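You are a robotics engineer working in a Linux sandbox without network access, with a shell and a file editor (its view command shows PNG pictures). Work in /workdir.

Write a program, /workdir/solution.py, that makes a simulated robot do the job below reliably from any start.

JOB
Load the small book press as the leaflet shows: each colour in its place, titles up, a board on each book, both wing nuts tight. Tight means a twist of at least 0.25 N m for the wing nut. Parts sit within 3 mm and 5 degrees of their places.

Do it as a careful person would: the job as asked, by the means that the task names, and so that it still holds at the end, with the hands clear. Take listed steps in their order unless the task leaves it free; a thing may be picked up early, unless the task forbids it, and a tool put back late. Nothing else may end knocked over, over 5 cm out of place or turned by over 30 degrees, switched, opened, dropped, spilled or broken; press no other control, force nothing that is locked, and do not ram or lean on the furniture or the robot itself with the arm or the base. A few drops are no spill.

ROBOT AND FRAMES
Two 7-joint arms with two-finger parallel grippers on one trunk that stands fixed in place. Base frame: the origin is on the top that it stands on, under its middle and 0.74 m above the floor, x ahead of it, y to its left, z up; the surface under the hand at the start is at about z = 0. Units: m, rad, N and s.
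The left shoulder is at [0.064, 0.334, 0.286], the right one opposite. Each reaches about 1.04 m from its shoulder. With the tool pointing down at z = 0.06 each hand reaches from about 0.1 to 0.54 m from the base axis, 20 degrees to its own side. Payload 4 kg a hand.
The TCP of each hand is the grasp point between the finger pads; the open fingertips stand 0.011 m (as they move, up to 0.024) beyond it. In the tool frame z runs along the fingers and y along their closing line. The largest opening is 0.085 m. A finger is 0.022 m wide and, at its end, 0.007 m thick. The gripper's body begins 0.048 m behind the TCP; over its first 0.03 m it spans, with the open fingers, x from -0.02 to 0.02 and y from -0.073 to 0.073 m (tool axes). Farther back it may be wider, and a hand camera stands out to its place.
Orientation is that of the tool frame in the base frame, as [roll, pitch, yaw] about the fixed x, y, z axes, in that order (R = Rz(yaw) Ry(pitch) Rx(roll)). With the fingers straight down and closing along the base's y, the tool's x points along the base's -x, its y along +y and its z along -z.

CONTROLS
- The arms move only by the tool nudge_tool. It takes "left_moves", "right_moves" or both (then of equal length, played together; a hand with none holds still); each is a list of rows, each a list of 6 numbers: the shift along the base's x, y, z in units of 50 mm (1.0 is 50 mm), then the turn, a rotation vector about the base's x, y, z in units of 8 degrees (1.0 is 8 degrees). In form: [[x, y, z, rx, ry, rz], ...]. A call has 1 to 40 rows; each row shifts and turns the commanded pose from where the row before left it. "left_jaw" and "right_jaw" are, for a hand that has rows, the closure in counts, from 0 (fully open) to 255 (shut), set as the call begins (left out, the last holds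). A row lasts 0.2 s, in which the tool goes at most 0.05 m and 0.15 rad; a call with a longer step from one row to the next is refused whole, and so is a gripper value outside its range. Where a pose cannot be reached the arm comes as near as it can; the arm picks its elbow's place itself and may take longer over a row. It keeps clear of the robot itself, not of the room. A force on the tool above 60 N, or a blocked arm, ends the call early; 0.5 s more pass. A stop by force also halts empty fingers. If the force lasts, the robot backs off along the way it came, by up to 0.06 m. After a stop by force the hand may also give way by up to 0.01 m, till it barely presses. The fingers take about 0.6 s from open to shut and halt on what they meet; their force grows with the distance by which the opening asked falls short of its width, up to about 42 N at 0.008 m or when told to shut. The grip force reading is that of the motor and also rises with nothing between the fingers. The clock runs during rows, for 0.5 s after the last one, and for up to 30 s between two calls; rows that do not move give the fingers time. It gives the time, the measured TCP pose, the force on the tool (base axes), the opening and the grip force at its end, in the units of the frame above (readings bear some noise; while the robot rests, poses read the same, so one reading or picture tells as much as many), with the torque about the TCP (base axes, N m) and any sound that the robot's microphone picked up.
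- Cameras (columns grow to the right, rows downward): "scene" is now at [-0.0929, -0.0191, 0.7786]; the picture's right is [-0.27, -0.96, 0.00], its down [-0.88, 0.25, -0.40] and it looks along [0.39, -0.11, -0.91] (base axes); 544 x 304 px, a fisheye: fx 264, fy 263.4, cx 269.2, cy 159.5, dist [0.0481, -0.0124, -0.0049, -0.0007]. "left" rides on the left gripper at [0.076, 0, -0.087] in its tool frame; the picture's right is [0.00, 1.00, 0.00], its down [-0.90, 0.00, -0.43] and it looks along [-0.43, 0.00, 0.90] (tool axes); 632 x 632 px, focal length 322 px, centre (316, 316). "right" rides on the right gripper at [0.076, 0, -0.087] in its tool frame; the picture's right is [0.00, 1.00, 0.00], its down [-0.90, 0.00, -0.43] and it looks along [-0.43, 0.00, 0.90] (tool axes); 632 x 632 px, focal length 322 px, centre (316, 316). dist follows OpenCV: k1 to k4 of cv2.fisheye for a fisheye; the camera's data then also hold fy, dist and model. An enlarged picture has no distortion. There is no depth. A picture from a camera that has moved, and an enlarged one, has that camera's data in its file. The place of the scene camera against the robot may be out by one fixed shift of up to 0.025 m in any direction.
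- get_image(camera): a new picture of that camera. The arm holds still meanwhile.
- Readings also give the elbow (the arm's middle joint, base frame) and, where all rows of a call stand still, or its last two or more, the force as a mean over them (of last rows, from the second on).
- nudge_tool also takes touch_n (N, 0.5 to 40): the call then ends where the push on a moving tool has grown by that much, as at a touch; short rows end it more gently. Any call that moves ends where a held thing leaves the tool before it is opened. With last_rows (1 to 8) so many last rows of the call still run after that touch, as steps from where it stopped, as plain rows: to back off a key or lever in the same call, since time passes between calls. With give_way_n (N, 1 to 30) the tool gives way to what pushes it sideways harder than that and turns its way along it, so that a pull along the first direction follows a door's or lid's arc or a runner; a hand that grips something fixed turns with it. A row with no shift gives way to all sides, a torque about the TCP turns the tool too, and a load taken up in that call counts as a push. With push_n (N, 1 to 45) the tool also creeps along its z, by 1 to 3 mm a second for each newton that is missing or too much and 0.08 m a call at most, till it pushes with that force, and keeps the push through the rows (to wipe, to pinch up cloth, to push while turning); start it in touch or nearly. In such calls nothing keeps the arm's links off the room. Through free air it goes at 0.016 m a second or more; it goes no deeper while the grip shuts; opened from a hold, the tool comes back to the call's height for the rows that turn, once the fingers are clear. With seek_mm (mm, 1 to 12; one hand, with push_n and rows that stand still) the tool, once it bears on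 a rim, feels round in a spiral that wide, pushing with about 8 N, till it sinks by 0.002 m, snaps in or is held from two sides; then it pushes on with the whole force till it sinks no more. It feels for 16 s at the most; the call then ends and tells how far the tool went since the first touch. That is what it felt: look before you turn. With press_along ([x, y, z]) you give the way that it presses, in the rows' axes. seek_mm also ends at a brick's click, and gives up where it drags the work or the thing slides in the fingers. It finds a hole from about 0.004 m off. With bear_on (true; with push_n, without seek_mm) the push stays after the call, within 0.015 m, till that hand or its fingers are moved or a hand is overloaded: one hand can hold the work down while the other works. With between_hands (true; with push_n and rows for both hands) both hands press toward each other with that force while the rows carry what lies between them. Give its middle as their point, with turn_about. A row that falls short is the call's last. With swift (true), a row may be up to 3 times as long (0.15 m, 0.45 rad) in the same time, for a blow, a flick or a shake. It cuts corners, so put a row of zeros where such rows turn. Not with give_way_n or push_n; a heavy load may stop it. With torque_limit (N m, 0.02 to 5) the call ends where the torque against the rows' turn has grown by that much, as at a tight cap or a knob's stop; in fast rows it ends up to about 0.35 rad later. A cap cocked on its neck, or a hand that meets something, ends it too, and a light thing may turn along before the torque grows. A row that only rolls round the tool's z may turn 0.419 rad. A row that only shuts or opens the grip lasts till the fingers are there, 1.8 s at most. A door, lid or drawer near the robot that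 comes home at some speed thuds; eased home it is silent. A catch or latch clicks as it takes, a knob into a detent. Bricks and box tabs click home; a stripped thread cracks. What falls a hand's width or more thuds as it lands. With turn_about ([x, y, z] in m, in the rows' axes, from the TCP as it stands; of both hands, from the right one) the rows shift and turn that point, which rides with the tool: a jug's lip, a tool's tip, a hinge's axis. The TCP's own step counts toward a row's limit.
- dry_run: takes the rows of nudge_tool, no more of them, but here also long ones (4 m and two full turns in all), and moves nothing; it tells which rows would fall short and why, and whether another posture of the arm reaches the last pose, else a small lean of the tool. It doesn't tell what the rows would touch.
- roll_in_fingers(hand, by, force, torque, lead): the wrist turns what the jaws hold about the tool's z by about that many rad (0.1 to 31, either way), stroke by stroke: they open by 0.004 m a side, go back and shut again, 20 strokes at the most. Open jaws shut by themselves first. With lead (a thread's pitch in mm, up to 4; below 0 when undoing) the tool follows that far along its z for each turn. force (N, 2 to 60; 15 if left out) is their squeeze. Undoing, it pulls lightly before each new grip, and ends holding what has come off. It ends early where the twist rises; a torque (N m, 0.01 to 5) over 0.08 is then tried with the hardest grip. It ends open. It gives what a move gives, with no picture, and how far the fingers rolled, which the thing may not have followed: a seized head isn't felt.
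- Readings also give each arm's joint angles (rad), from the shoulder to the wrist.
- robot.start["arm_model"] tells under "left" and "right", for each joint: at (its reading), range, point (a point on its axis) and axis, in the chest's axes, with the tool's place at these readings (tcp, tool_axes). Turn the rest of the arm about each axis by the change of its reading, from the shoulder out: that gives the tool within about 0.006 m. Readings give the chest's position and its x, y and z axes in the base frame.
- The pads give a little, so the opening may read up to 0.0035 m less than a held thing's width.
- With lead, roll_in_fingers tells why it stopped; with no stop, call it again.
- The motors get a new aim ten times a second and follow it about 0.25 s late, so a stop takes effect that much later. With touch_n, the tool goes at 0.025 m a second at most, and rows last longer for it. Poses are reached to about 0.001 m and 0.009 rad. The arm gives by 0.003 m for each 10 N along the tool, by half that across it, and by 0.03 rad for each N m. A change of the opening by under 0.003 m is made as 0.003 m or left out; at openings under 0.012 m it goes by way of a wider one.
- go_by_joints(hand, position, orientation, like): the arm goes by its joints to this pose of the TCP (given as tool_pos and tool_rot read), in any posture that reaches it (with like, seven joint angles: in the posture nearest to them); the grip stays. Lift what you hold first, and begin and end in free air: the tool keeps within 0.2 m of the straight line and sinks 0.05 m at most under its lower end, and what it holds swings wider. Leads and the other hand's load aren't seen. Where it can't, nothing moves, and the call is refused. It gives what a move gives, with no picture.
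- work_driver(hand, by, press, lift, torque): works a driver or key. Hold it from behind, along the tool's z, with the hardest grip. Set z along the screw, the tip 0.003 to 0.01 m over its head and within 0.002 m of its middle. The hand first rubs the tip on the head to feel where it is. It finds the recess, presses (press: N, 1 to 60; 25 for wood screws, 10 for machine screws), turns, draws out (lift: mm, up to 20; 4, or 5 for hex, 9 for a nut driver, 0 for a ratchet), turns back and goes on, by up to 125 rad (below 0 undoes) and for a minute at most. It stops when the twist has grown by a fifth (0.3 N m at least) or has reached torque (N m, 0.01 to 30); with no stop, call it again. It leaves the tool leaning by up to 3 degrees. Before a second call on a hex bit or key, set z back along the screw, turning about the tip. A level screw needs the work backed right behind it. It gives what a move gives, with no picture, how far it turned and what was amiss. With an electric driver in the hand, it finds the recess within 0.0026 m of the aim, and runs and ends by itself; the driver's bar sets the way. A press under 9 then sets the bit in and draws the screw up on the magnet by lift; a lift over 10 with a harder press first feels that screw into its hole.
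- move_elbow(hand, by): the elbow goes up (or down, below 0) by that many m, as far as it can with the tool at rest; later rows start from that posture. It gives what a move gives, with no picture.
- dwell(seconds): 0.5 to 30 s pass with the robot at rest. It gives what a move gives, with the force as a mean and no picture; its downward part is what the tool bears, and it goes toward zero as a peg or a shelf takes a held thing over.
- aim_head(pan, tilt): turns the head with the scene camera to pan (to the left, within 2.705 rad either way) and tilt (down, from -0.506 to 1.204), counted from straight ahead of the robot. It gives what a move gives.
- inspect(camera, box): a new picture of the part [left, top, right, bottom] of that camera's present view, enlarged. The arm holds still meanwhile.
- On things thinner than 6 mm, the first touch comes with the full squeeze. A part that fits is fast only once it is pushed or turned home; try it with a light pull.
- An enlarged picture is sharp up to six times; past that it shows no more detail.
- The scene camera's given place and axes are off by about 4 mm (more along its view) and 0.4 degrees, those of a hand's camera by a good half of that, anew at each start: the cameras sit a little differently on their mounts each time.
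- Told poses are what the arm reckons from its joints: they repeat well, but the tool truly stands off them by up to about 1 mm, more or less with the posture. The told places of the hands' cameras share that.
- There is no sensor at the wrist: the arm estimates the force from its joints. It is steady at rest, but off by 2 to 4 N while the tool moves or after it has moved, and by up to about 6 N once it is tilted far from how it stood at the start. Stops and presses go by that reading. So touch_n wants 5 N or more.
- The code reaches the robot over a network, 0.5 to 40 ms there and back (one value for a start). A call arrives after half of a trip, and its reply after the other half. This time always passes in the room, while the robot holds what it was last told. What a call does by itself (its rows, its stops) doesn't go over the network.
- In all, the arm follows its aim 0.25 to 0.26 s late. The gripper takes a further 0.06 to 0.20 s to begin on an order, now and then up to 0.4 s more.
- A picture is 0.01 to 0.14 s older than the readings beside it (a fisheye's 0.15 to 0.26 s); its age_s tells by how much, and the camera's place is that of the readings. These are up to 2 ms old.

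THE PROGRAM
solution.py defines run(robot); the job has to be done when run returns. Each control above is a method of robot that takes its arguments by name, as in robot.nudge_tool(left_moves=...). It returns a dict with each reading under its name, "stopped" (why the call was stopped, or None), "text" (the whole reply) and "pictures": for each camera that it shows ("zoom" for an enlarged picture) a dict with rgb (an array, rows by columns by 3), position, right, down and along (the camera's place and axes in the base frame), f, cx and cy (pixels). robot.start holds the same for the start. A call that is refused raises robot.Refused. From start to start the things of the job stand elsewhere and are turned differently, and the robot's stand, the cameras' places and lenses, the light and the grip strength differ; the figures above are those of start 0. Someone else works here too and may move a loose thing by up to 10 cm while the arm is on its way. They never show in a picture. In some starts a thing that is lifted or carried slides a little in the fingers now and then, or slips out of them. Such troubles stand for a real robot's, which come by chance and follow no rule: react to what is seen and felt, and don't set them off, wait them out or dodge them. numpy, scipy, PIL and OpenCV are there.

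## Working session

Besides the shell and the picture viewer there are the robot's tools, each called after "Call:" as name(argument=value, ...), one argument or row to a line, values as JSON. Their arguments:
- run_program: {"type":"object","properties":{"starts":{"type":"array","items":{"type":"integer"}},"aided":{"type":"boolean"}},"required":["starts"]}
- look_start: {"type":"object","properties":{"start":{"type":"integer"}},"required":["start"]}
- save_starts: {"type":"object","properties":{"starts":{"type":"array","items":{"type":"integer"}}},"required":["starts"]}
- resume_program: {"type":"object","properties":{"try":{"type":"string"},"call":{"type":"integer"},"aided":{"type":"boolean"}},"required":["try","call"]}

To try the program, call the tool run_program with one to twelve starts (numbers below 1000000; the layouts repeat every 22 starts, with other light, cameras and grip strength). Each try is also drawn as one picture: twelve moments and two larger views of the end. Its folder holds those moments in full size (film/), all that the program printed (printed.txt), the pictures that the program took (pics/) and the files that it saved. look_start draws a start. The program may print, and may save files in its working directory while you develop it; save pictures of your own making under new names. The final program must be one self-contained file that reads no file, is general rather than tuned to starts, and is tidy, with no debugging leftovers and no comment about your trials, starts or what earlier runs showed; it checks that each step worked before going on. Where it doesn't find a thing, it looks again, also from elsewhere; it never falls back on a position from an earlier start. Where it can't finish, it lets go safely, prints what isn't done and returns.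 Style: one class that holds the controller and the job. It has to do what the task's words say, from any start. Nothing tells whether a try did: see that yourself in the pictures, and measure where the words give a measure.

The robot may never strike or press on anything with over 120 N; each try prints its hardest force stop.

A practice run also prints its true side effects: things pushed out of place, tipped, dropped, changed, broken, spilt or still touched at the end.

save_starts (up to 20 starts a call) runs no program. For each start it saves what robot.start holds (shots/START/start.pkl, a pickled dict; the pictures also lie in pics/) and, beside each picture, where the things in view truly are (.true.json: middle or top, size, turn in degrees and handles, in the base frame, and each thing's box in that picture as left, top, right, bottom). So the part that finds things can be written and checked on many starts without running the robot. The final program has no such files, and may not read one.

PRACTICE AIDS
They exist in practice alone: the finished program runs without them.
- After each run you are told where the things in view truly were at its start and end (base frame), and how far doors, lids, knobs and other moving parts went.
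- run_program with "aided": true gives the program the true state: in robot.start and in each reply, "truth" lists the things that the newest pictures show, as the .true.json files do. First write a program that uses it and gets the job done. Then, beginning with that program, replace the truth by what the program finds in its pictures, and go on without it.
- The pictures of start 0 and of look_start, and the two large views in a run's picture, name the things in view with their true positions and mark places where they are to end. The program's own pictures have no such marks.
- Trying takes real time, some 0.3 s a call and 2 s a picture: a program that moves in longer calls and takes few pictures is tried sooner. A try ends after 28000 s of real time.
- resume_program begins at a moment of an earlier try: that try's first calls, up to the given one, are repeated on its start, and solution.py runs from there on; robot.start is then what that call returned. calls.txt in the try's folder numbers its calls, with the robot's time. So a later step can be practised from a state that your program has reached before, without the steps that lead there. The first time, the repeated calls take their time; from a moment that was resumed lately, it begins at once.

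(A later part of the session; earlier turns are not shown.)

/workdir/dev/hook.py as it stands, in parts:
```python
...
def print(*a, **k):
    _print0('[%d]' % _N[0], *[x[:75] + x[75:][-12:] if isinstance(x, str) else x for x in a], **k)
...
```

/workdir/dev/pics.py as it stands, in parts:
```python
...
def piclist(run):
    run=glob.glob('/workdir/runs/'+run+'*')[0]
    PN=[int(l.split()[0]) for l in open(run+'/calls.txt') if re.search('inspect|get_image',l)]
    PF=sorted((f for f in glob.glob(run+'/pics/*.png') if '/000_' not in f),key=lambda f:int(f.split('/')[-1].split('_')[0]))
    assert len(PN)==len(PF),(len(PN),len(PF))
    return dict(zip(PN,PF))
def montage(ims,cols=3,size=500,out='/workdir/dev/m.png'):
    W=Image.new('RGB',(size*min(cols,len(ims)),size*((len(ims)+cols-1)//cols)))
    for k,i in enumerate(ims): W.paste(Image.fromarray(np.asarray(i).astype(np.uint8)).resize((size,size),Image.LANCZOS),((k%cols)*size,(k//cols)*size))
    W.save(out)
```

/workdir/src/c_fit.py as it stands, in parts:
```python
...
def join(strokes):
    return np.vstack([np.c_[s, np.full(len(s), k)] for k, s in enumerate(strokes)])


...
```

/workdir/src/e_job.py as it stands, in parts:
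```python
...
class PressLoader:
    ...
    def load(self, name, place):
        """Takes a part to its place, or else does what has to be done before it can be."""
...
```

```bash
cd /workdir && cat src/a_geom.py src/c_fit.py dev/hook.py
```

```text
"""Loads the small book press: books, boards, beam, collars and wing nuts."""
import heapq
from collections import Counter
from contextlib import suppress
from functools import lru_cache
from itertools import product
from types import SimpleNamespace

import cv2
import numpy as np
from scipy.spatial.transform import Rotation

MM = 0.001
DEG = np.pi / 180


def frame(x=0.0, y=0.0, z=0.0, yaw=0.0):
    """A level pose as a 4 x 4 matrix."""
    c, s = np.cos(yaw), np.sin(yaw)
    return np.array([[c, -s, 0, x], [s, c, 0, y], [0, 0, 1, z], [0, 0, 0, 1.0]])


def screw(shift, turn):
    """The pose made of a shift and a rotation vector."""
    pose = frame(*shift)
    pose[:3, :3] = Rotation.from_rotvec(turn).as_matrix()
    return pose


def rotvec(pose):
    return Rotation.from_matrix(pose[:3, :3]).as_rotvec()


def angle_of(pose):
    return np.linalg.norm(rotvec(pose))


def carry(pose, points):
    """Points of a pose's own frame, in the frame that the pose is given in."""
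    return np.asarray(points, float) @ pose[:3, :3].T + pose[:3, 3]


def yaw_of(pose):
    return np.arctan2(pose[1, 0], pose[0, 0])


def wrap(angle, period=2 * np.pi):
    return (angle + period / 2) % period - period / 2


def raised(pose, dz):
    return frame(z=dz) @ pose


def level(pose):
    return frame(*pose[:3, 3], yaw_of(pose))


def tilt_of(pose):
    return np.arccos(np.clip(pose[2, 2], -1, 1))


def apart(a, b):
    """How far two poses lie from each other, seen from above."""
    return np.linalg.norm(a[:2, 3] - b[:2, 3])


inv = np.linalg.inv
DOWN = np.diag([1.0, -1.0, -1.0, 1.0])


# ---------------------------------------------------------------- fitting a model to pictures
# A model is an array with a row for each point on an edge: place (3), direction (3), kind and
# the number of its stroke. Outlines run anticlockwise, so that the inside is on their left.

STEP, LIGHT, LINE = range(3)  # any change; inside lighter; a thin line


def stroke(a, b, kind=STEP, pitch=1.5 * MM):
    a, b = np.asarray(a, float), np.asarray(b, float)
    length = np.linalg.norm(b - a)
    n = max(3, int(length / pitch))
    points = a + np.linspace(0.06, 0.94, n)[:, None] * (b - a)
    return np.c_[points, np.tile((b - a) / length, (n, 1)), np.full(n, kind)]


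def corners(half_x, half_y, z, x=0.0, y=0.0):
    return np.array([[x - half_x, y - half_y, z], [x + half_x, y - half_y, z],
                     [x + half_x, y + half_y, z], [x - half_x, y + half_y, z]])


def outline(points, kind=STEP, pitch=1.5 * MM):
    return [stroke(a, b, kind, pitch) for a, b in zip(points, np.roll(points, -1, 0))]


def arc(radius, z, kind=STEP, x=0.0, start=0.0, span=2 * np.pi, n=48):
    a = start + (np.arange(n) + 0.5) * span / n
    return np.c_[x + radius * np.cos(a), radius * np.sin(a), np.full(n, z),
                 -np.sin(a), np.cos(a), np.zeros(n), np.full(n, kind)]


def join(strokes):
    return np.vstack([np.c_[s, np.full(len(s), k)] for k, s in enumerate(strokes)])


def pixels(view, points):
    """Where points of the camera's frame lie in the picture."""
    return view.centre + view.f * points[..., :2] / np.maximum(points[..., 2:], 1e-3)


def sample(image, uv):
    uv = uv.astype(np.float32)
    return cv2.remap(image, uv[..., 0], uv[..., 1], cv2.INTER_LINEAR, borderMode=cv2.BORDER_REPLICATE)


def in_sight(view, uv, margin=2):
    size = np.array(view.image.shape[1::-1])
    inside = np.all((uv >= margin) & (uv < size - 1 - margin), -1)
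    at = np.clip(np.rint(uv).astype(int), 0, size - 1)
    return inside & view.clear[at[..., 1], at[..., 0]]


def find_edges(view, pose, model, reach):
    """Looks across each of the model's edges, as far as reach, for its like in the picture."""
    to_camera = inv(view.camera) @ pose
    rows = model(inv(to_camera)[:3, 3])
    points = carry(to_camera, rows[:, :3])
    uv = pixels(view, points)
    along = pixels(view, points + 1e-4 * rows[:, 3:6] @ to_camera[:3, :3].T) - uv
    along /= np.linalg.norm(along, axis=1, keepdims=True) + 1e-12
    seen = in_sight(view, uv)
    rows, uv, along, depth = rows[seen], uv[seen], along[seen], points[seen, 2]
    if len(rows) < 8:
        return None
    across = np.c_[-along[:, 1], along[:, 0]]
    scale = view.f / np.median(depth)
    span = max(2.5, reach * scale)
    step = max(0.5, span / 16)
    blur = float(np.round(max(0.8, step), 1))
    if blur not in view.blurred:
        view.blurred[blur] = cv2.GaussianBlur(view.image, (0, 0), blur)
    lag = max(1, int(round(1.0 / step)))
    wide = max(lag, int(round(max(1.5, 0.6 * MM * scale) / step)))
    n = int(np.ceil(span / step))
    offsets = np.arange(-n - wide, n + wide + 1) * step
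    line = uv[:, None] + offsets[None, :, None] * across[:, None]
    side = max(1.0, min(0.4 * MM * scale, 2.0)) * along[:, None]
    profile = sum(sample(view.blurred[blur], line + k * side) for k in (-1, 0, 1)) / 3

    def shifted(k):
        return profile[:, wide + k:wide + k + 2 * n + 1]

    light = shifted(0).mean((1, 2))[:, None] + 20
    change = (shifted(-lag) - shifted(lag)) / light[..., None]
    ridge = np.sqrt(np.maximum(((shifted(0) - shifted(-wide)) * (shifted(0) - shifted(wide))).mean(-1), 0)) / light
    kind = rows[:, 6:7]
    response = np.select([kind == STEP, kind == LIGHT], [np.sqrt((change ** 2).mean(-1)), change.mean(-1)], ridge - 0.01)
    response = np.maximum(response, 0)
    pooled = response.copy()
    for number in np.unique(rows[:, 7]):
        own = rows[:, 7] == number
        pooled[own] = cv2.blur(np.sqrt(response[own]), (1, 5), borderType=cv2.BORDER_REPLICATE) ** 2
    peaks = (pooled[:, 1:-1] >= pooled[:, :-2]) & (pooled[:, 1:-1] > pooled[:, 2:])
    near = np.exp(-1.5 * (np.arange(1 - n, n) / n) ** 2)
    best = np.argmax(np.sqrt(pooled[:, 1:-1]) * peaks * near, 1) + 1
    each = np.arange(len(rows))
    left, top, right = (pooled[each, best + k] for k in (-1, 0, 1))
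    fine = np.clip(0.5 * (left - right) / np.minimum(left - 2 * top + right, -1e-9), -0.5, 0.5)
    found = peaks.any(1) & (top > 0.018)
    return SimpleNamespace(points=rows[:, :3], stroke=rows[:, 7], across=across, scale=scale,
                           weight=found * np.minimum(1, top / 0.06),
                           at=uv + ((best - n + fine) * step)[:, None] * across)


def misses(view, pose, edges):
    """How far (m) the model's edges lie from those found, and how that changes with the model's
    pose and with the camera's, each moved in its own frame."""
    to_camera = inv(view.camera) @ pose
    points = carry(to_camera, edges.points)
    miss = np.sum((pixels(view, points) - edges.at) * edges.across, 1) / edges.scale
    slope = np.c_[edges.across, -np.sum(edges.across * points[:, :2], 1) / points[:, 2]]
    slope *= view.f / points[:, 2:] / edges.scale
    own = slope @ to_camera[:3, :3]
    return miss, np.c_[own, np.cross(edges.points, own)], -np.c_[slope, np.cross(points, slope)]


def fit(views, pose, model, freedom, reach=4 * MM, mount_freedom=None):
    """Moves a model onto its edges in the pictures. Freedom is how far the pose may be wrong, in
    its own frame. With mount_freedom the camera's place on the hand is put right as well."""
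    first, mend = pose, np.eye(4)
    told = [view.camera for view in views]
    spread = np.r_[freedom, np.full(6, 1e-9) if mount_freedom is None else mount_freedom]
    grain = max(0.12 * MM, 0.45 * np.linalg.norm(told[0][:3, 3] - pose[:3, 3]) / views[0].f)
    reaches = [r for r in reach * 0.6 ** np.arange(8) if r > 0.7 * MM] + [0.7 * MM] * 2
    for reach in reaches:
        found = [(view, edges) for view in views if (edges := find_edges(view, pose, model, reach))]
        if not found:
            return SimpleNamespace(pose=pose, mend=mend, support=0.0, strength=0.0)
        weight = np.concatenate([edges.weight for _, edges in found])
        for soft in np.maximum(grain, reach * np.array([0.5, 0.3, 0.2, 0.15])):
            miss, by_pose, by_mount = (np.concatenate(x) for x in zip(*(misses(v, pose, e) for v, e in found)))
            trust = weight / (1 + (miss / soft) ** 2) ** 2 / (5 * soft) ** 2
            slope = np.c_[by_pose, by_mount]
            gone = np.concatenate([np.r_[d[:3, 3], rotvec(d)] for d in (inv(first) @ pose, mend)])
            stiffness = slope.T @ (slope * trust[:, None]) + np.diag(spread ** -2.0)
            change = -np.linalg.solve(stiffness, slope.T @ (trust * miss) + gone / spread ** 2)
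            pose, mend = pose @ screw(change[:3], change[3:6]), mend @ screw(change[6:9], change[9:])
            for view, camera in zip(views, told):
                view.camera = camera @ mend
    met = weight * (np.abs(miss) < 2.5 * grain)
    return SimpleNamespace(pose=pose, mend=mend, support=np.mean(met > 0), strength=np.mean(met))


# ================= development hooks (not part of the final program)
import sys as _sys, pickle as _pickle, traceback as _tb, time as _time
_LOG = []; _N = [0]; _FITS = []
class _Spy:
    def __init__(s, robot):
        s._r = robot; s.start = robot.start; s.Refused = robot.Refused
    def __getattr__(s, name):
        f = getattr(s._r, name)
        def call(**a):
            _N[0] += 1
            try:
                r = f(**a)
            except Exception as e:
                _LOG.append((_N[0], name, a, repr(e))); raise
            keep = {k: v for k, v in r.items() if k != 'pictures'}
            keep['pictures'] = {k: {**v, 'rgb': None} for k, v in (r.get('pictures') or {}).items()}
            _LOG.append((_N[0], name, a, keep))
            if r.get('stopped') and 'as much as was asked' not in str(r['stopped']) and 'left the tool' not in r['stopped'] and 'torque grew' not in r['stopped']: print('  stopped: %s' % r['stopped'][8:90])
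            return r
        return call
_fit0 = fit
def fit(views, pose, model, freedom, reach=4 * MM, mount_freedom=None):
    r = _fit0(views, pose, model, freedom, reach, mount_freedom)
    if len(views) == 1:
        v = views[0]; e = find_edges(v, r.pose, model, 0.7 * MM)
        if e is not None:
            _FITS.append(dict(n=_N[0], start=pose, pose=r.pose, support=r.support, camera=v.camera, f=v.f, centre=v.centre, cast=v.cast,
                              clear=np.packbits(v.clear), uv=pixels(v, carry(inv(v.camera) @ r.pose, e.points)).astype(np.float32),
                              miss=misses(v, r.pose, e)[0].astype(np.float32), weight=e.weight.astype(np.float32), model=model.__qualname__))
    return r
_SNAP = {}
def _snap(method):
    f = getattr(PressLoader, method)
    def g(self, *a, **k):
        _SNAP[_N[0]] = _pickle.dumps({x: y for x, y in vars(self).items() if x not in ('robot', 'state', 'lens')} | {'lens': {h: {**v, 'rgb': [0] * 632} for h, v in self.lens.items()}})
        _SNAP['at', _N[0]] = method
        return f(self, *a, **k)
    setattr(PressLoader, method, g)
for _m in ('load', 'recover', 'close'): _snap(_m)
_HUNTS = []; _hunt0 = PressLoader.hunt
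def _hunt(self, name, point):
    _HUNTS.append([_N[0], name, point, _pickle.dumps({x: y for x, y in vars(self).items() if x not in ('robot', 'state', 'lens')})])
    _hunt0(self, name, point); _HUNTS[-1].append(_N[0])
PressLoader.hunt = _hunt
_NOTES = []
def _wrap(method, say):
    f = getattr(PressLoader, method)
    def g(self, *a, **k):
        t = _time.process_time()
        r = f(self, *a, **k)
        say(self, a, r, _time.process_time() - t)
        return r
    setattr(PressLoader, method, g)
_wrap('pull_tight', lambda s, a, r, t: _NOTES.append('T%.2f' % r))
_wrap('see_nut', lambda s, a, r, t: _NOTES.append('g%.1f@%.0f' % (1e3 * (r[2, 3] - (s.press[a[0]] @ a[1][1])[2, 3]), yaw_of(r) / DEG % 180)))
_wrap('hunt', lambda s, a, r, t: print('hunt', a[0], np.round(a[1][:2], 3), '%.0fs' % t, [(np.round(p.pose[:3, 3], 3).tolist(), round(tilt_of(p.pose) / DEG), round(float(getattr(p, 'support', 0)), 2)) for p in s.loose if p.name == a[0]][-1:]))
_wrap('survey', lambda s, a, r, t: print('survey %.0fs' % t, len(s.loose), 'least merit %.2f' % min([getattr(p, 'merit', 1) for p in s.loose] + [1])))
_wrap('see_clutter', lambda s, a, r, t: print('clutter', len(s.clutter)))
_wrap('rearrange', lambda s, a, r, t: print('rearrange', a[0].name, r))
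_measure0 = measure
def measure(views, name, pose, freedom, reach=4 * MM):
    r = _measure0(views, name, pose, freedom, reach)
    if _sys._getframe(1).f_code.co_name == 'stray':
        _l = _sys._getframe(1).f_locals; e = inv(_l['press'] @ _l['place']) @ r.pose
        _REVIEWS.append((_N[0], name, len(views), _l['press'], _l['place'], r.pose, r.support))
        if _l['above'] or np.hypot(*e[:2, 3]) > 0.0013 or r.support < (0.65 if name == 'collar' else 0.8) or angle_of(e) > 1.5 * DEG: _NOTES.append('%s %.1f,%.1f/%.1f/%.2f' % (name[:3], e[0, 3] * 1e3, e[1, 3] * 1e3, angle_of(e) / DEG, r.support))
    if _sys._getframe(2).f_code.co_name == 'confirm': _MERITS.append((round(float(r.support), 2), name[:3], _N[0]))
    return r
_MERITS = []; _REVIEWS = []; _TRUTH = []
def _truth(tag):
    def say(s, a, r, t):
        if 'truth' in s.robot.start:
            _TRUTH.append((_N[0], tag, s.loaded[-1][0] if s.loaded else '', s.robot.get_image(camera='scene')['truth']))
    return say
for _m in ('review', 'thread', 'press_home', 'turn_nut', 'pull_tight'): _wrap(_m, _truth(_m))
_print0 = print
def print(*a, **k):
    _print0('[%d]' % _N[0], *[x[:75] + x[75:][-12:] if isinstance(x, str) else x for x in a], **k)
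_run0 = run
def run(robot):
    t = _time.process_time()
    try:
        _run0(_Spy(robot))
    except Exception:
        _print0(_tb.format_exc()[-1500:])
    _print0(' | '.join(_NOTES), 'least confirms', [m for m in sorted(_MERITS) if 0.4 < m[0] < 0.75][:3])
    _print0('calls', _N[0], 'cpu %.0f' % (_time.process_time() - t))
    _pickle.dump(dict(log=_LOG, snap=_SNAP, fits=_FITS, hunts=_HUNTS, reviews=_REVIEWS, truth=_TRUTH, start={k: v for k, v in robot.start.items() if k != 'pictures'},
                      lens={k: {**v, 'rgb': None} for k, v in (robot.start.get('pictures') or {}).items()}), open('log.pkl', 'wb'))
```

```bash
cd /workdir && sed -n 280,290p src/e_job.py && cat runs/070_start125/printed.txt && cat runs/070_start131/printed.txt | tail -30 && grep -rn "does not lie on both" runs/*/printed.txt | head -20; grep -n "\] \* (" src/*.py; cat dev/mkres.py
```

```text
        return np.abs(np.clip(points[..., :2], *self.area) - points[..., :2]).max(-1)

    def believable(self, part):
        """Whether a part could lie there: near the work, not in the press's load, and not where one
        has been looked for in vain before."""
        middle, press = middle_of(part.name, part.pose), self.press["left"]
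        load = [SimpleNamespace(name=name, pose=press @ place) for name, place in self.loaded]
        return ((self.area is None or self.beyond(middle) < 0.12)
                and gaps(press, BASE, middle[None])[0] > 0 and not any(overlap(part, each) for each in load)
                and sum(each.name == part.name and overlap(part, each) for each in self.missed) < 2)

[43] survey 5s 17 least merit 0.82
[326] Setback: the beam does not lie on both stacks.
[670] Setback: a board under the beam is out of its place.
[888] The press is loaded and both wing nuts are tight.
yel 1.5,-0.6/0.1/0.93 | boa -1.2,-0.5/0.4/1.00 | g3.2@111 | g2.8@114 | g0.6@98 | g-0.0@171 | T0.57 | g-0.3@171 | T0.86 | boa -0.1,-0.7/0.5/1.00 | boa -2.5,-0.6/0.4/1.00 | g-0.3@110 | g-0.3@139 | g-0.5@68 | boa 0.7,-0.3/0.9/1.00 | boa -1.8,-0.7/0.3/1.00 | boa 0.5,-0.6/1.1/1.00 | boa -0.1,0.2/0.4/1.00 | g1.9@104 | g2.2@134 | g0.6@106 | g-0.2@0 | T0.60 | g-0.4@9 | T1.09 | boa 1.0,-0.2/1.7/0.97 | boa -0.1,0.5/0.0/1.00 least confirms []
calls 888 cpu 60
[43] survey 5s 17 least merit 0.82
Traceback (most recent call last):
  File "solution.py", line 1870, in run
    _run0(_Spy(robot))
    ~~~~~^^^^^^^^^^^^^
  File "solution.py", line 1785, in run
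    PressLoader(robot).run()
    ~~~~~~~~~~~~~~~~~~~~~~^^
  File "solution.py", line 1768, in run
    self.work()
    ~~~~~~~~~^^
  File "solution.py", line 1759, in work
    self.load(*self.todo[0])
    ~~~~~~~~~^^^^^^^^^^^^^^^
  File "solution.py", line 1824, in g
    return f(self, *a, **k)
  File "solution.py", line 1568, in load
    if (held := self.take(plan)) is None:
                ~~~~~~~~~^^^^^^
  File "solution.py", line 1377, in take
    self.blocked += [goal] * (short > 1.5 * MM)
                    ~~~~~~~^~~~~~~~~~~~~~~~~~~~
TypeError: can't multiply sequence by non-int of type 'numpy.bool'

 least confirms []
calls 282 cpu 30
runs/070_start125/printed.txt:2:[326] Setback: the beam does not lie on both stacks.
src/c_fit.py:14:    points = a + np.linspace(0.06, 0.94, n)[:, None] * (b - a)
src/d_find.py:97:            strokes += [arc(4.85 * MM, size[2] * (toward[2] > 0), x=x) for x in (-POST_X, POST_X)]
src/d_find.py:135:                  if a[1] * (eye[1] - a[1]) > 0 or np.cross(b - a, [0, a[0], 0]) @ (eye - a) > 0])
src/e_job.py:373:        return sorted(HANDS, key=lambda hand: HANDS[hand] * (self.press[hand][1, 3] - point[1]))
src/e_job.py:396:        if cost >= NO_WAY or min(HANDS[hand] * (axis[:, 1] - self.berth(other_than(hand))[1, 3])) < HAND_ROOM:
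src/e_job.py:470:            self.blocked += [goal] * (short > 1.5 * MM)
src/e_job.py:510:        flat = [(0, 0)] + [(180, 0)] * (kind_of(part.name) not in ("book", "nut"))
src/e_job.py:513:            turns = [(lean, 0), (-lean, 0)] + [(0, lean), (0, -lean)] * (kind_of(part.name) in SLABS)
"""mkres.py RUN CALL [exp.py]: solution.py that resumes from the snapshot taken at that call"""
import sys,pickle,glob,base64,zlib,os
run=glob.glob('/workdir/runs/'+sys.argv[1]+'*')[0]
D=pickle.load(open(run+'/log.pkl','rb'))
if len(sys.argv)<3:
    print([(k[1],v) for k,v in D['snap'].items() if isinstance(k,tuple)]); sys.exit()
n=int(sys.argv[2])
src=''.join(open(f).read() for f in sorted(glob.glob('/workdir/src/*.py')))+open('/workdir/dev/hook.py').read()
src+='\nimport base64 as _b, zlib as _z\n_S=%r\n'%base64.b64encode(zlib.compress(D['snap'][n])).decode()
src+='''
def _restore(robot):
    x=PressLoader.__new__(PressLoader); x.robot,x.state=robot,robot.start
    vars(x).update(_pickle.loads(_z.decompress(_b.b64decode(_S)))); _N[0]=%d
    return x
def _run0(robot):
    _restore(robot).work()
'''%n
if len(sys.argv)>3: src+=open(sys.argv[3]).read()
open('/workdir/solution.py','w').write(src)
```

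```bash
cd /workdir && python - <<'E'
import pickle, numpy as np
np.set_printoptions(precision=4, suppress=True, linewidth=200)
L=pickle.load(open('runs/070_start125/log.pkl','rb'))['log']
for n,name,a,r in L:
    if 296<=n<=328:
        if name=='nudge_tool':
            h='left' if 'left_moves' in a else 'right'
            print(n,h,len(a[h+'_moves']),{k:v for k,v in a.items() if 'moves' not in k}, np.array(r[h+'_tool_pos']), np.array(r[h+'_tool_rot']), np.round(r[h+'_contact_force'],1), np.round(r[h+'_wrist_torque'],2), r[h+'_grip_width'], (r['stopped'] or '')[:30])
        else: print(n,name)
E
```

```text
296 inspect
297 dry_run
298 right 31 {'right_jaw': 123} [ 0.4362 -0.3786  0.19  ] [-3.141  0.002 -1.615] [ 0.5 -0.7 -0.1] [ 0.09  0.16 -0.2 ] 0.044 
299 right 2 {} [ 0.4357 -0.3796  0.19  ] [-3.14   0.005 -1.615] [ 0.6 -0.4  0.9] [ 0.01  0.15 -0.18] 0.044 
300 right 19 {'touch_n': 10} [ 0.4355 -0.3795  0.1011] [-3.142  0.005 -1.623] [ 0.3 -1.4  2.5] [ 0.04  0.35 -0.26] 0.044 
301 inspect
302 right 2 {} [ 0.4357 -0.3796  0.1015] [-3.142  0.005 -1.623] [ 0.3 -1.3  2.4] [ 0.02  0.34 -0.27] 0.044 
303 right 19 {'touch_n': 7} [ 0.4361 -0.3796  0.0315] [ 3.141 -0.006 -1.618] [ 0.5 -1.4  1.6] [ 0.    0.13 -0.23] 0.044 
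304 inspect
305 right 3 {'right_jaw': 183} [ 0.4361 -0.3799  0.0317] [-3.141 -0.007 -1.618] [ 0.7 -3.   0.4] [ 0.44  0.16 -0.24] 0.0341 
306 right 26 {} [ 0.3508 -0.0966  0.19  ] [-3.141 -0.016  0.436] [ 1.1 -1.7 -1.4] [ 0.13  0.31 -0.23] 0.0341 
307 right 2 {} [ 0.352  -0.0972  0.1895] [-3.138 -0.003  0.436] [ 1.1 -0.4 -1.7] [ 0.04  0.29 -0.27] 0.0341 
308 right 5 {'touch_n': 10} [ 0.3506 -0.0973  0.1725] [ 3.136 -0.007  0.445] [ 0.8 -1.1 -0.1] [ 0.05  0.37 -0.13] 0.0341 
309 get_image
310 inspect
311 right 3 {} [ 0.3359 -0.0654  0.1683] [ 3.138 -0.007  0.436] [ 1.5 -1.  -1.5] [-0.03  0.16 -0.21] 0.0341 
312 right 2 {} [ 0.3354 -0.0655  0.1614] [-3.138 -0.002  0.436] [ 1.3 -0.5  0.3] [-0.03  0.11 -0.33] 0.0341 
313 right 2 {} [ 0.3354 -0.0654  0.1628] [-3.138 -0.004  0.436] [ 1.6 -0.7 -0.6] [ 0.03  0.21 -0.29] 0.0341 
314 right 2 {} [ 0.3364 -0.0653  0.1624] [ 3.138 -0.002  0.43 ] [ 1.5 -0.1 -0.9] [-0.01  0.21 -0.31] 0.0341 
315 right 2 {} [ 0.3364 -0.0652  0.1625] [ 3.138 -0.002  0.43 ] [ 1.5  0.  -0.9] [-0.02  0.2  -0.31] 0.0341 
316 right 2 {} [ 0.3358 -0.0662  0.162 ] [-3.136  0.002  0.438] [ 1.4  0.2 -1.6] [-0.08  0.19 -0.18] 0.0341 
317 right 10 {'touch_n': 7} [ 0.3358 -0.0652  0.1534] [ 3.138 -0.004  0.431] [ 0.5 -0.9 -0.1] [ 0.03  0.15 -0.25] 0.0341 
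318 right 12 {'touch_n': 10} [ 0.3361 -0.0647  0.1219] [3.141 0.    0.431] [ 2.4 -2.   4. ] [-0.15  0.37 -0.06] 0.0341 
319 right 7 {'touch_n': 7} [ 0.3359 -0.0647  0.1217] [ 3.14  -0.006  0.431] [ 0.8 -1.2  0.8] [-0.01  0.03 -0.17] 0.0341 stopped in row 6 (right hand):
320 right 3 {'right_jaw': 129} [ 0.3358 -0.0647  0.1216] [ 3.14  -0.006  0.431] [ 0.1 -0.6  0.4] [-0.05  0.09 -0.17] 0.042 
321 right 5 {} [ 0.3355 -0.0647  0.1916] [ 3.14  -0.006  0.431] [ 1.3 -0.6 -0.9] [-0.06  0.16 -0.3 ] 0.042 
322 right 3 {'right_jaw': 255} [ 0.3355 -0.0647  0.1914] [ 3.14  -0.006  0.431] [ 1.3 -0.4 -0.8] [-0.09  0.15 -0.29] 0.0 
323 right 4 {} [ 0.2784 -0.0919  0.1733] [ 3.14  -0.007  0.431] [ 1.5  0.  -1. ] [-0.06  0.31 -0.27] 0.0 
324 right 7 {'touch_n': 7} [ 0.2797 -0.0922  0.145 ] [-3.142  0.009  0.431] [0.5 0.  1. ] [-0.08  0.02 -0.36] 0.0 
325 right 16 {'touch_n': 25} [ 0.28   -0.0918  0.1402] [3.14  0.014 0.431] [ 1.3 -0.3  1.3] [-0.02  0.25 -0.19] 0.0 stopped in row 16 (right hand)
326 right 3 {} [ 0.2789 -0.0916  0.1737] [ 3.14  -0.002  0.431] [0.5 0.  0.1] [-0.15  0.26 -0.24] 0.0 
327 right 3 {'right_jaw': 123} [ 0.2789 -0.0917  0.1735] [ 3.14  -0.002  0.431] [ 0.5 -0.1  0.1] [-0.14  0.28 -0.25] 0.0444 
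328 right 3 {} [ 0.279  -0.0916  0.2007] [ 3.14  -0.002  0.431] [ 0.6 -0.7 -0.7] [-0.21  0.1  -0.25] 0.0444 
```

```bash
cd /workdir && python - <<'E'
import pickle, numpy as np, glob
np.set_printoptions(precision=4, suppress=True, linewidth=200)
for run in sorted(glob.glob('runs/067_*')+glob.glob('runs/070_*')):
    L=pickle.load(open(run+'/log.pkl','rb'))['log']
    out=[]
    for i,(n,name,a,r) in enumerate(L):
        if name=='nudge_tool' and a.get('touch_n')==25:
            h='left' if 'left_moves' in a else 'right'
            z0=L[i-1][3][h+'_tool_pos'][2]
            out.append('%d %s z0 %.1f z %.1f rows %d F %.1f %s'%(n,h[0],z0*1e3,r[h+'_tool_pos'][2]*1e3,len(a[h+'_moves']),r[h+'_contact_force'][2],(r['stopped'] or '')[8:18]))
    print(run[5:],' | '.join(out))
L=pickle.load(open('runs/070_start125/log.pkl','rb'))['log']
for n,name,a,r in L:
    if 328<=n<=420:
        if name=='nudge_tool':
            h='left' if 'left_moves' in a else 'right'
            if 'touch_n' in a or h+'_jaw' in a: print(n,h,len(a[h+'_moves']),{k:v for k,v in a.items() if 'moves' not in k}, np.array(r[h+'_tool_pos']), np.round(r[h+'_contact_force'],1), r[h+'_grip_width'], (r['stopped'] or '')[:30])
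E
```

```text
067_start108 388 r z0 145.9 z 131.4 rows 16 F 1.3  | 392 r z0 146.0 z 131.9 rows 16 F 1.8 
067_start109 327 r z0 145.6 z 132.2 rows 16 F 5.7  | 331 r z0 145.5 z 132.2 rows 16 F 5.6 
067_start110 350 r z0 144.7 z 132.0 rows 16 F 6.2  | 354 r z0 144.6 z 132.0 rows 16 F 7.3 
067_start111 388 r z0 145.5 z 131.8 rows 16 F 0.5  | 392 r z0 145.7 z 131.9 rows 16 F 2.9 
067_start112 437 r z0 146.2 z 131.9 rows 16 F 3.9  | 441 r z0 146.7 z 132.3 rows 16 F 4.1 
067_start113 355 r z0 147.0 z 132.4 rows 16 F 3.5  | 359 r z0 146.2 z 132.4 rows 16 F 3.1 
067_start114 327 r z0 145.1 z 131.7 rows 16 F 6.6  | 331 r z0 144.8 z 132.1 rows 16 F 6.1 
067_start115 327 r z0 146.4 z 132.6 rows 16 F 1.1  | 331 r z0 146.1 z 132.3 rows 16 F 3.5 
067_start116 325 r z0 146.9 z 132.6 rows 16 F 1.2  | 329 r z0 147.7 z 133.4 rows 16 F -1.0 
067_start117 324 r z0 146.2 z 132.0 rows 16 F 2.1  | 328 r z0 145.2 z 132.1 rows 16 F 4.0 
067_start118 356 r z0 145.4 z 132.3 rows 16 F 3.3  | 360 r z0 145.4 z 132.1 rows 16 F 6.4 
067_start119 355 r z0 146.1 z 132.6 rows 16 F 5.5  | 359 r z0 146.5 z 132.6 rows 16 F 6.0 
070_start120 355 r z0 145.6 z 131.6 rows 16 F 3.2  | 359 r z0 145.6 z 131.8 rows 16 F 1.3 
070_start121 321 r z0 146.2 z 132.0 rows 16 F 3.6  | 325 r z0 146.6 z 132.2 rows 16 F 2.3 
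070_start122 320 r z0 145.9 z 132.4 rows 16 F 3.4  | 324 r z0 146.4 z 132.4 rows 16 F 2.3 
070_start123 370 r z0 146.4 z 132.4 rows 16 F 1.7  | 374 r z0 146.9 z 132.2 rows 16 F 1.8 
070_start124 324 r z0 145.4 z 132.2 rows 16 F 3.3  | 328 r z0 145.6 z 132.1 rows 16 F 5.4 
070_start125 325 r z0 145.0 z 140.2 rows 16 F 1.3 in row 16  | 365 l z0 146.5 z 132.3 rows 16 F 4.2  | 369 l z0 146.0 z 132.4 rows 16 F 4.2 
070_start126 354 r z0 146.1 z 132.2 rows 16 F 1.7  | 358 r z0 146.0 z 132.2 rows 16 F 2.8 
070_start127 378 r z0 145.0 z 132.3 rows 16 F 6.9  | 382 r z0 145.3 z 132.2 rows 16 F 6.8 
070_start128 333 r z0 146.0 z 132.3 rows 16 F 4.3  | 337 r z0 146.3 z 132.5 rows 16 F 4.7 
070_start129 326 r z0 146.1 z 132.2 rows 16 F 3.9  | 330 r z0 146.2 z 132.3 rows 16 F 3.3 
070_start130 322 r z0 146.1 z 132.3 rows 16 F 5.4  | 326 r z0 145.2 z 131.9 rows 16 F 7.4 
070_start131 
329 right 18 {'right_jaw': 0} [ 0.333  -0.0875  0.1896] [-0.2 -0.6 -0.6] 0.0851 
331 right 21 {'right_jaw': 0} [ 0.342  -0.0549  0.1902] [ 1.  -2.1  0.2] 0.0851 
333 right 21 {'right_jaw': 0} [ 0.3096 -0.0639  0.1906] [ 3.5  0.  -0.8] 0.0851 
335 right 28 {'right_jaw': 0} [ 0.3494 -0.3996  0.2499] [-1.   0.4  0.6] 0.0851 
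338 left 15 {'left_jaw': 123} [ 0.3358 -0.0652  0.1899] [1.3 0.6 0. ] 0.0444 
340 left 2 {'touch_n': 10} [ 0.3357 -0.0653  0.1885] [ 1.3 -1.4  0.9] 0.0444 
343 left 19 {'touch_n': 7} [ 0.3359 -0.0656  0.1185] [1.7 0.3 1.2] 0.0444 
345 left 3 {'left_jaw': 183} [ 0.336  -0.0656  0.1189] [1.9 0.  1.2] 0.0341 
348 left 5 {'touch_n': 10} [ 0.3527 -0.0979  0.171 ] [ 2.3 -0.7  1. ] 0.0341 
357 left 10 {'touch_n': 7} [ 0.3369 -0.0657  0.1546] [ 0.1 -1.1  2.2] 0.0341 
358 left 12 {'touch_n': 10} [ 0.3371 -0.0654  0.1213] [ 1.7 -0.8  1.5] 0.0341 
359 left 6 {'touch_n': 7} [ 0.3371 -0.0657  0.1186] [ 0.8 -0.3  5.6] 0.0341 
360 left 3 {'left_jaw': 129} [ 0.3371 -0.0657  0.1187] [ 1.2 -0.9  1.6] 0.042 
362 left 3 {'left_jaw': 255} [ 0.3367 -0.0655  0.1865] [ 1.6 -1.6 -0.8] 0.0 
364 left 7 {'touch_n': 7} [ 0.2799 -0.093   0.1465] [ 0.9 -1.4  0.9] 0.0 
365 left 16 {'touch_n': 25} [ 0.2799 -0.0932  0.1323] [ 0.8 -1.2  4.2] 0.0 
368 left 7 {'touch_n': 7} [ 0.3799 -0.0474  0.146 ] [1.5 0.8 1.8] 0.0 
369 left 16 {'touch_n': 25} [ 0.3802 -0.0471  0.1324] [0.8 0.2 4.2] 0.0 
371 left 4 {'left_jaw': 123} [ 0.3805 -0.0467  0.19  ] [ 0.3 -1.  -1.6] 0.044 
372 left 8 {'left_jaw': 0} [ 0.2578 -0.0948  0.1899] [ 2.1  0.4 -0.2] 0.0847 
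375 left 14 {'left_jaw': 153} [0.4316 0.1765 0.1894] [ 0.  -2.8 -0.7] 0.0341 
377 left 20 {'touch_n': 10} [0.4315 0.1759 0.0986] [1.2 0.  1.3] 0.0341 
380 left 19 {'touch_n': 7} [0.432  0.1756 0.0304] [ 0.6 -0.4  0.1] 0.0341 
382 left 3 {'left_jaw': 213} [0.4321 0.1756 0.0305] [ 0.7 -0.5  0.4] 0.024 
385 left 5 {'touch_n': 10} [ 0.2221 -0.0764  0.1708] [ 1.6 -0.5  2.8] 0.024 
389 left 10 {'touch_n': 7} [ 0.2385 -0.1123  0.1531] [ 1.5 -0.2  0.8] 0.024 
390 left 6 {'touch_n': 10} [ 0.2381 -0.1119  0.1391] [ 3.7 -1.3  1.8] 0.024 
391 left 7 {'touch_n': 7} [ 0.2384 -0.1124  0.1347] [ 2.2 -1.   0.5] 0.024 
392 left 3 {'left_jaw': 159} [ 0.2383 -0.1124  0.1339] [ 2.4 -1.2  0.1] 0.0319 
394 left 6 {'left_jaw': 0} [ 0.2066 -0.0437  0.1898] [ 1.7 -0.1 -0.7] 0.0851 
397 left 15 {'left_jaw': 153} [0.4323 0.2264 0.1898] [ 2.  -0.3  1.7] 0.0343 
399 left 20 {'touch_n': 10} [0.4315 0.2261 0.0981] [-0.2 -0.5  2.8] 0.0343 
402 left 19 {'touch_n': 7} [0.4319 0.2263 0.0305] [ 1.4 -0.8  1.1] 0.0343 
404 left 3 {'left_jaw': 213} [0.432  0.2263 0.0307] [ 1.6 -0.8  1.5] 0.024 
407 left 5 {'touch_n': 10} [ 0.3895 -0.0023  0.1713] [1.9 0.1 0.4] 0.024 
411 left 10 {'touch_n': 7} [ 0.4221 -0.0256  0.1525] [ 1.4 -0.7  0.4] 0.024 
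412 left 6 {'touch_n': 10} [ 0.4221 -0.0258  0.138 ] [ 1.9 -0.2  0.7] 0.024 
413 left 6 {'touch_n': 7} [ 0.4227 -0.0262  0.1346] [ 1.4 -0.5  4.3] 0.024 
414 left 3 {'left_jaw': 159} [ 0.4226 -0.026   0.1331] [ 1.8 -0.8  1.7] 0.0319 
416 left 6 {'left_jaw': 0} [0.3601 0.018  0.1901] [ 1.7 -1.1  1. ] 0.0851 
419 left 11 {'left_jaw': 163} [0.4322 0.1163 0.1897] [ 0.  -0.9  0.6] 0.0304 
```

```bash
cd /workdir && python - <<'E'
import pickle, numpy as np, glob
np.set_printoptions(precision=4, suppress=True, linewidth=200)
L=pickle.load(open('runs/070_start131/log.pkl','rb'))['log']
for n,name,a,r in L:
    if 255<=n<=283:
        if name=='nudge_tool':
            h='left' if 'left_moves' in a else 'right'
            print(n,h,len(a[h+'_moves']),{k:v for k,v in a.items() if 'moves' not in k}, np.array(r[h+'_tool_pos']), np.array(r[h+'_tool_rot']), np.round(r[h+'_contact_force'],1), r[h+'_grip_width'], r[h+'_grip_force'], (r['stopped'] or '')[:30])
        else: print(n,name)
print(L[-1][3]['text'][:1500])
E
ls runs/070_start131 runs/070_start131/pics | tail -20; python dev/mkres.py 070_start131; cat dev/pics.py
```

```text
255 right 2 {} [ 0.3921 -0.409   0.1892] [-3.139  0.142  0.012] [-0.4 -0.6  1.8] 0.066 0.1 
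256 right 20 {'touch_n': 10} [ 0.3921 -0.4088  0.0983] [-3.14   0.134  0.012] [0.2 0.6 0.4] 0.066 0.0 
257 inspect
258 right 2 {} [ 0.3922 -0.4087  0.0985] [3.134 0.134 0.011] [0.3 0.8 0.8] 0.066 0.1 
259 right 19 {'touch_n': 7} [ 0.3918 -0.4092  0.0283] [-3.138  0.138  0.021] [-0.7  0.3  1. ] 0.066 0.1 
260 inspect
261 right 3 {'right_jaw': 117} [ 0.3918 -0.4092  0.0285] [-3.14   0.138  0.021] [-0.6  0.4  1.3] 0.0561 23.2 
262 right 24 {} [ 0.3459 -0.0651  0.1905] [3.14  0.137 1.892] [-0.7  0.9  1. ] 0.0561 23.5 
263 get_image
264 right 2 {} [ 0.3459 -0.0654  0.1905] [-3.134  0.135  1.892] [-0.9  0.7  1.2] 0.0561 23.5 
265 right 17 {'touch_n': 10} [ 0.3454 -0.065   0.1124] [-3.14   0.14   1.884] [0.  0.5 1.9] 0.0561 23.5 
266 inspect
267 right 2 {} [ 0.3454 -0.0655  0.1095] [-3.14   0.14   1.884] [-0.3  0.5  2.1] 0.0561 23.2 
268 right 6 {'touch_n': 7} [ 0.3454 -0.0654  0.1062] [-3.14   0.14   1.884] [-0.7  1.1  2.4] 0.0561 23.5 
269 right 3 {'right_jaw': 63} [ 0.3452 -0.0655  0.105 ] [-3.14   0.14   1.884] [-1.   0.8  1.7] 0.064 0.1 
270 right 5 {} [ 0.3452 -0.0657  0.1753] [-3.14   0.14   1.884] [0.  0.9 1.2] 0.064 0.0 
271 right 7 {'right_jaw': 0} [ 0.3648 -0.1604  0.1903] [ 3.138 -0.003  1.546] [ 0.3 -0.3  1.7] 0.0851 0.1 
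272 inspect
273 dry_run
274 right 16 {'right_jaw': 57} [ 0.2933 -0.4895  0.19  ] [-3.135  0.141  0.057] [-0.1  1.2  1.3] 0.066 0.0 
275 right 2 {} [ 0.2933 -0.4897  0.19  ] [-3.136  0.142  0.05 ] [-0.1  1.3  1.3] 0.066 0.1 
276 right 20 {'touch_n': 10} [ 0.2936 -0.49    0.097 ] [3.14  0.143 0.049] [0.5 1.3 0.7] 0.066 0.0 
277 inspect
278 right 2 {} [ 0.2949 -0.49    0.0969] [3.14  0.143 0.049] [0.4 1.1 0.6] 0.066 0.0 
279 right 19 {'touch_n': 7} [ 0.2943 -0.4902  0.0293] [3.14  0.136 0.055] [-0.3  1.2  2.5] 0.066 0.0 
280 inspect
281 right 2 {} [ 0.2944 -0.4903  0.0331] [3.14  0.134 0.055] [-0.5  1.6  1.8] 0.066 0.2 
282 right 3 {'right_jaw': 117} [ 0.2946 -0.4902  0.036 ] [3.131 0.127 0.054] [0.  1.4 1.8] 0.0431 0.6 stopped in row 3 (right hand):
clock: 505.3
left_tool_pos: [0.35, 0.2297, 0.2509]
left_tool_rot: [3.136, 0.004, -0.004]
left_contact_force: [1.1, 1.1, 1.1]
left_mean force: [1.11, 1.13, 1.08]
left_wrist_torque: [-0.28, 0.07, -0.04]
left_grip_width: 0.0851
left_grip_force: 0.0
left_joint angles: [-0.007, 0.082, -0.353, 1.974, 0.024, 1.091, -0.353]
left_elbow: [0.0929, 0.3362, 0.705]
right_tool_pos: [0.2946, -0.4902, 0.036]
right_tool_rot: [3.131, 0.127, 0.054]
right_contact_force: [0.0, 1.4, 1.8]
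right_mean force: [-0.04, 2.03, 5.38]
right_wrist_torque: [-0.38, -0.01, 0.04]
right_grip_width: 0.0431
right_grip_force: 0.6
right_joint angles: [-0.604, 0.562, -0.113, 2.283, 0.339, 0.426, 0.243]
right_elbow: [0.2409, -0.4608, 0.6422]
right joints allow a turn about the tool's z of: [4.887, -3.665]
chest position: [0.0001, 0.0, 0.2859]
chest axes: [[1.0, 0.0, 0.0], [0.0, 1.0, 0.0], [0.0, 0.0, 1.0]]
head pan, tilt: [0.01, 1.063]
stopped in row 3 (right hand): the held thing left the tool; the commanded pose is now the measured one
277_left.json
277_left.png
281_zoom.json
281_zoom.png
289_zoom.json
289_zoom.png
296_zoom.json
296_zoom.png
299_zoom.json
299_zoom.png
302_right.json
302_right.png
305_zoom.json
305_zoom.png
312_zoom.json
312_zoom.png
317_zoom.json
317_zoom.png
320_zoom.json
320_zoom.png
[(43, 'load'), (65, 'load'), (85, 'load'), (106, 'load'), (126, 'load'), (147, 'load'), (167, 'load'), (188, 'load'), (208, 'load'), (229, 'load'), (251, 'load'), (272, 'load')]
"""helpers: pictures of a run without hook, by call number"""
import glob,json,re,numpy as np,cv2
from PIL import Image
def piclist(run):
    run=glob.glob('/workdir/runs/'+run+'*')[0]
    PN=[int(l.split()[0]) for l in open(run+'/calls.txt') if re.search('inspect|get_image',l)]
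    PF=sorted((f for f in glob.glob(run+'/pics/*.png') if '/000_' not in f),key=lambda f:int(f.split('/')[-1].split('_')[0]))
    assert len(PN)==len(PF),(len(PN),len(PF))
    return dict(zip(PN,PF))
def montage(ims,cols=3,size=500,out='/workdir/dev/m.png'):
    W=Image.new('RGB',(size*min(cols,len(ims)),size*((len(ims)+cols-1)//cols)))
    for k,i in enumerate(ims): W.paste(Image.fromarray(np.asarray(i).astype(np.uint8)).resize((size,size),Image.LANCZOS),((k%cols)*size,(k//cols)*size))
    W.save(out)
```

```bash
cd /workdir && python - <<'E'
import sys; sys.path.insert(0,'dev')
from pics import *
P=piclist('070_start131')
ims=[np.array(Image.open(P[n]).convert('RGB')) for n in (277,280)]
import glob
f=sorted(glob.glob('runs/070_start131/film/*'))
print(f)
ims.append(np.array(Image.open(f[-1]).convert('RGB')))
montage(ims,3,600)
E
```

```text
['runs/070_start131/film/00_0s.png', 'runs/070_start131/film/01_29s.png', 'runs/070_start131/film/02_50s.png', 'runs/070_start131/film/03_79s.png', 'runs/070_start131/film/04_104s.png', 'runs/070_start131/film/05_140s.png', 'runs/070_start131/film/06_173s.png', 'runs/070_start131/film/07_223s.png', 'runs/070_start131/film/08_279s.png', 'runs/070_start131/film/09_349s.png', 'runs/070_start131/film/10_412s.png', 'runs/070_start131/film/11_505s.png']
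```

View /workdir/dev/m.png

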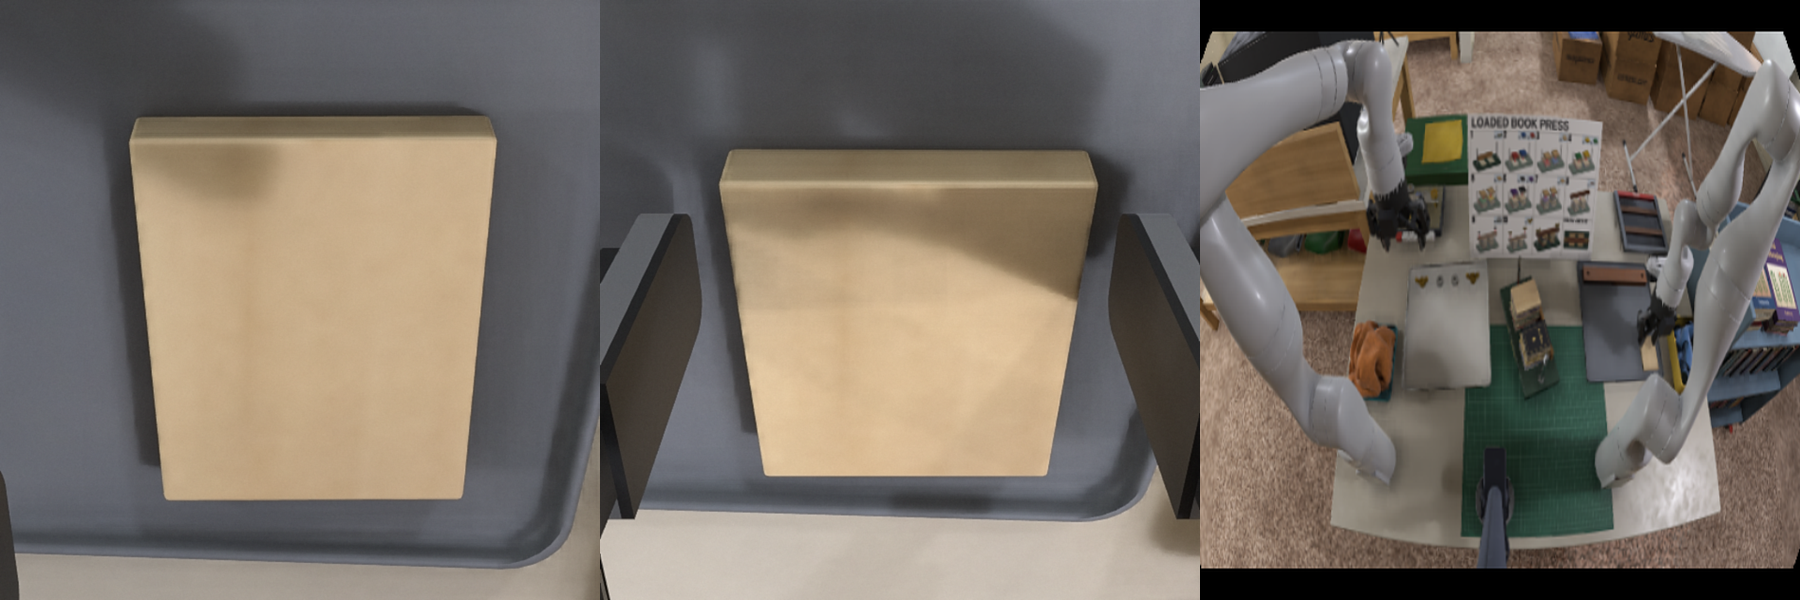

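```bash
cd /workdir && python - <<'E'
import pickle, numpy as np, glob, os
np.set_printoptions(precision=4, suppress=True, linewidth=200)
R=[]
for run in sorted(glob.glob('runs/0[5-7]*_*')):
    if not os.path.exists(run+'/log.pkl'): continue
    try: L=pickle.load(open(run+'/log.pkl','rb'))['log']
    except Exception: continue
    for i,(n,name,a,r) in enumerate(L[:-3]):
        if name=='nudge_tool' and a.get('touch_n')==7 and L[i+1][1]=='inspect' and isinstance(r,dict) and L[i-1][1]=='nudge_tool':
            h='left' if 'left_moves' in a else 'right'
            rows=np.array(a[h+'_moves'])
            if len(rows)<15: continue
            p=L[i-1][3]
            goal=p[h+'_tool_pos'][2]+rows[:,2].sum()*.05
            short=r[h+'_tool_pos'][2]-goal
            nx=L[i+2][3]
            R.append((short*1e3,run[5:],n,h,bool(r['stopped']),r[h+'_contact_force'][2]-p[h+'_contact_force'][2],np.round(r[h+'_tool_pos'],3),r[h+'_grip_width'], (nx[h+'_tool_pos'][2]-r[h+'_tool_pos'][2])*1e3 if isinstance(nx,dict) and h+'_tool_pos' in nx else 0))
s=np.array([x[0] for x in R]); print(len(s), np.percentile(s,[0,1,10,50,90,99,100]))
for x in sorted(R,key=lambda x:-x[0])[:30]: print('%.1f'%x[0],*x[1:5],'dF %.1f'%x[5],x[6],x[7],'next dz %.1f'%x[8])
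E
```

```text
1010 [-1.745  -1.4929 -0.9485 -0.0638  0.9221 15.1937 23.0739]
23.1 053_start87 615 left True dF 2.0 [0.513 0.26  0.05 ] 0.0572 next dz 0.0
22.9 053_start87 631 left True dF 2.0 [0.513 0.26  0.049] 0.0572 next dz 0.2
22.9 053_start87 599 left True dF 3.3 [0.514 0.258 0.05 ] 0.0564 next dz -1.7
21.7 053_start87 647 left True dF 0.3 [0.513 0.259 0.048] 0.0572 next dz 0.2
20.0 054_start87 615 left True dF -1.7 [0.512 0.259 0.047] 0.0572 next dz 0.1
16.7 054_start87 795 left True dF 1.0 [0.508 0.261 0.042] 0.0572 next dz 0.9
16.5 054_start87 739 left True dF 1.1 [0.508 0.26  0.042] 0.0572 next dz 1.9
16.4 054_start87 823 left True dF 0.9 [0.508 0.261 0.042] 0.0572 next dz 1.4
16.1 054_start87 655 left True dF 0.8 [0.508 0.261 0.042] 0.0572 next dz 1.8
15.9 054_start87 711 left True dF 1.8 [0.508 0.261 0.042] 0.0572 next dz 1.8
15.2 054_start87 683 left True dF 1.4 [0.507 0.26  0.041] 0.0572 next dz 2.0
15.2 054_start87 767 left True dF 1.7 [0.508 0.261 0.041] 0.0572 next dz 1.6
12.3 053_start90 444 right True dF 0.6 [ 0.449 -0.418  0.044] 0.044 next dz 0.1
5.7 053_start87 228 right True dF -0.2 [ 0.295 -0.495  0.032] 0.0659 next dz 0.0
4.3 067_start119 199 right True dF 0.8 [ 0.386 -0.534  0.032] 0.0664 next dz 0.0
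3.7 067_start112 282 right True dF 0.9 [ 0.392 -0.499  0.031] 0.066 next dz 0.0
3.5 058_start96 261 right True dF 1.2 [ 0.296 -0.41   0.031] 0.0665 next dz 0.1
1.6 070_start131 279 right False dF 1.9 [ 0.294 -0.49   0.029] 0.066 next dz 3.8
1.6 052_start79 290 right False dF 0.5 [ 0.272 -0.497  0.029] 0.066 next dz 3.3
1.6 058_start101 265 left False dF 1.2 [0.376 0.24  0.031] 0.0619 next dz 3.3
1.5 070_start122 362 left False dF -1.4 [0.432 0.184 0.032] 0.0345 next dz 2.3
1.5 052_start79 311 right False dF 1.5 [ 0.278 -0.415  0.029] 0.0664 next dz 0.2
1.5 053_start88 223 left False dF -0.7 [0.295 0.168 0.031] 0.0619 next dz 0.2
1.4 067_start112 474 left False dF 0.7 [0.445 0.188 0.031] 0.0345 next dz 0.0
1.4 052_start79 414 left False dF 0.3 [0.436 0.184 0.031] 0.0335 next dz 0.0
1.4 053_start95 472 left False dF 0.0 [0.437 0.241 0.032] 0.0307 next dz 0.2
1.4 066_start97 352 right False dF 0.6 [ 0.387 -0.533  0.029] 0.066 next dz 0.2
1.4 053_start87 427 right False dF 4.2 [ 0.47  -0.417  0.032] 0.0445 next dz 0.9
1.4 067_start108 195 right False dF 0.5 [ 0.386 -0.31   0.029] 0.066 next dz 0.1
1.4 058_start101 49 left False dF -0.2 [0.333 0.156 0.031] 0.0624 next dz 0.0
```

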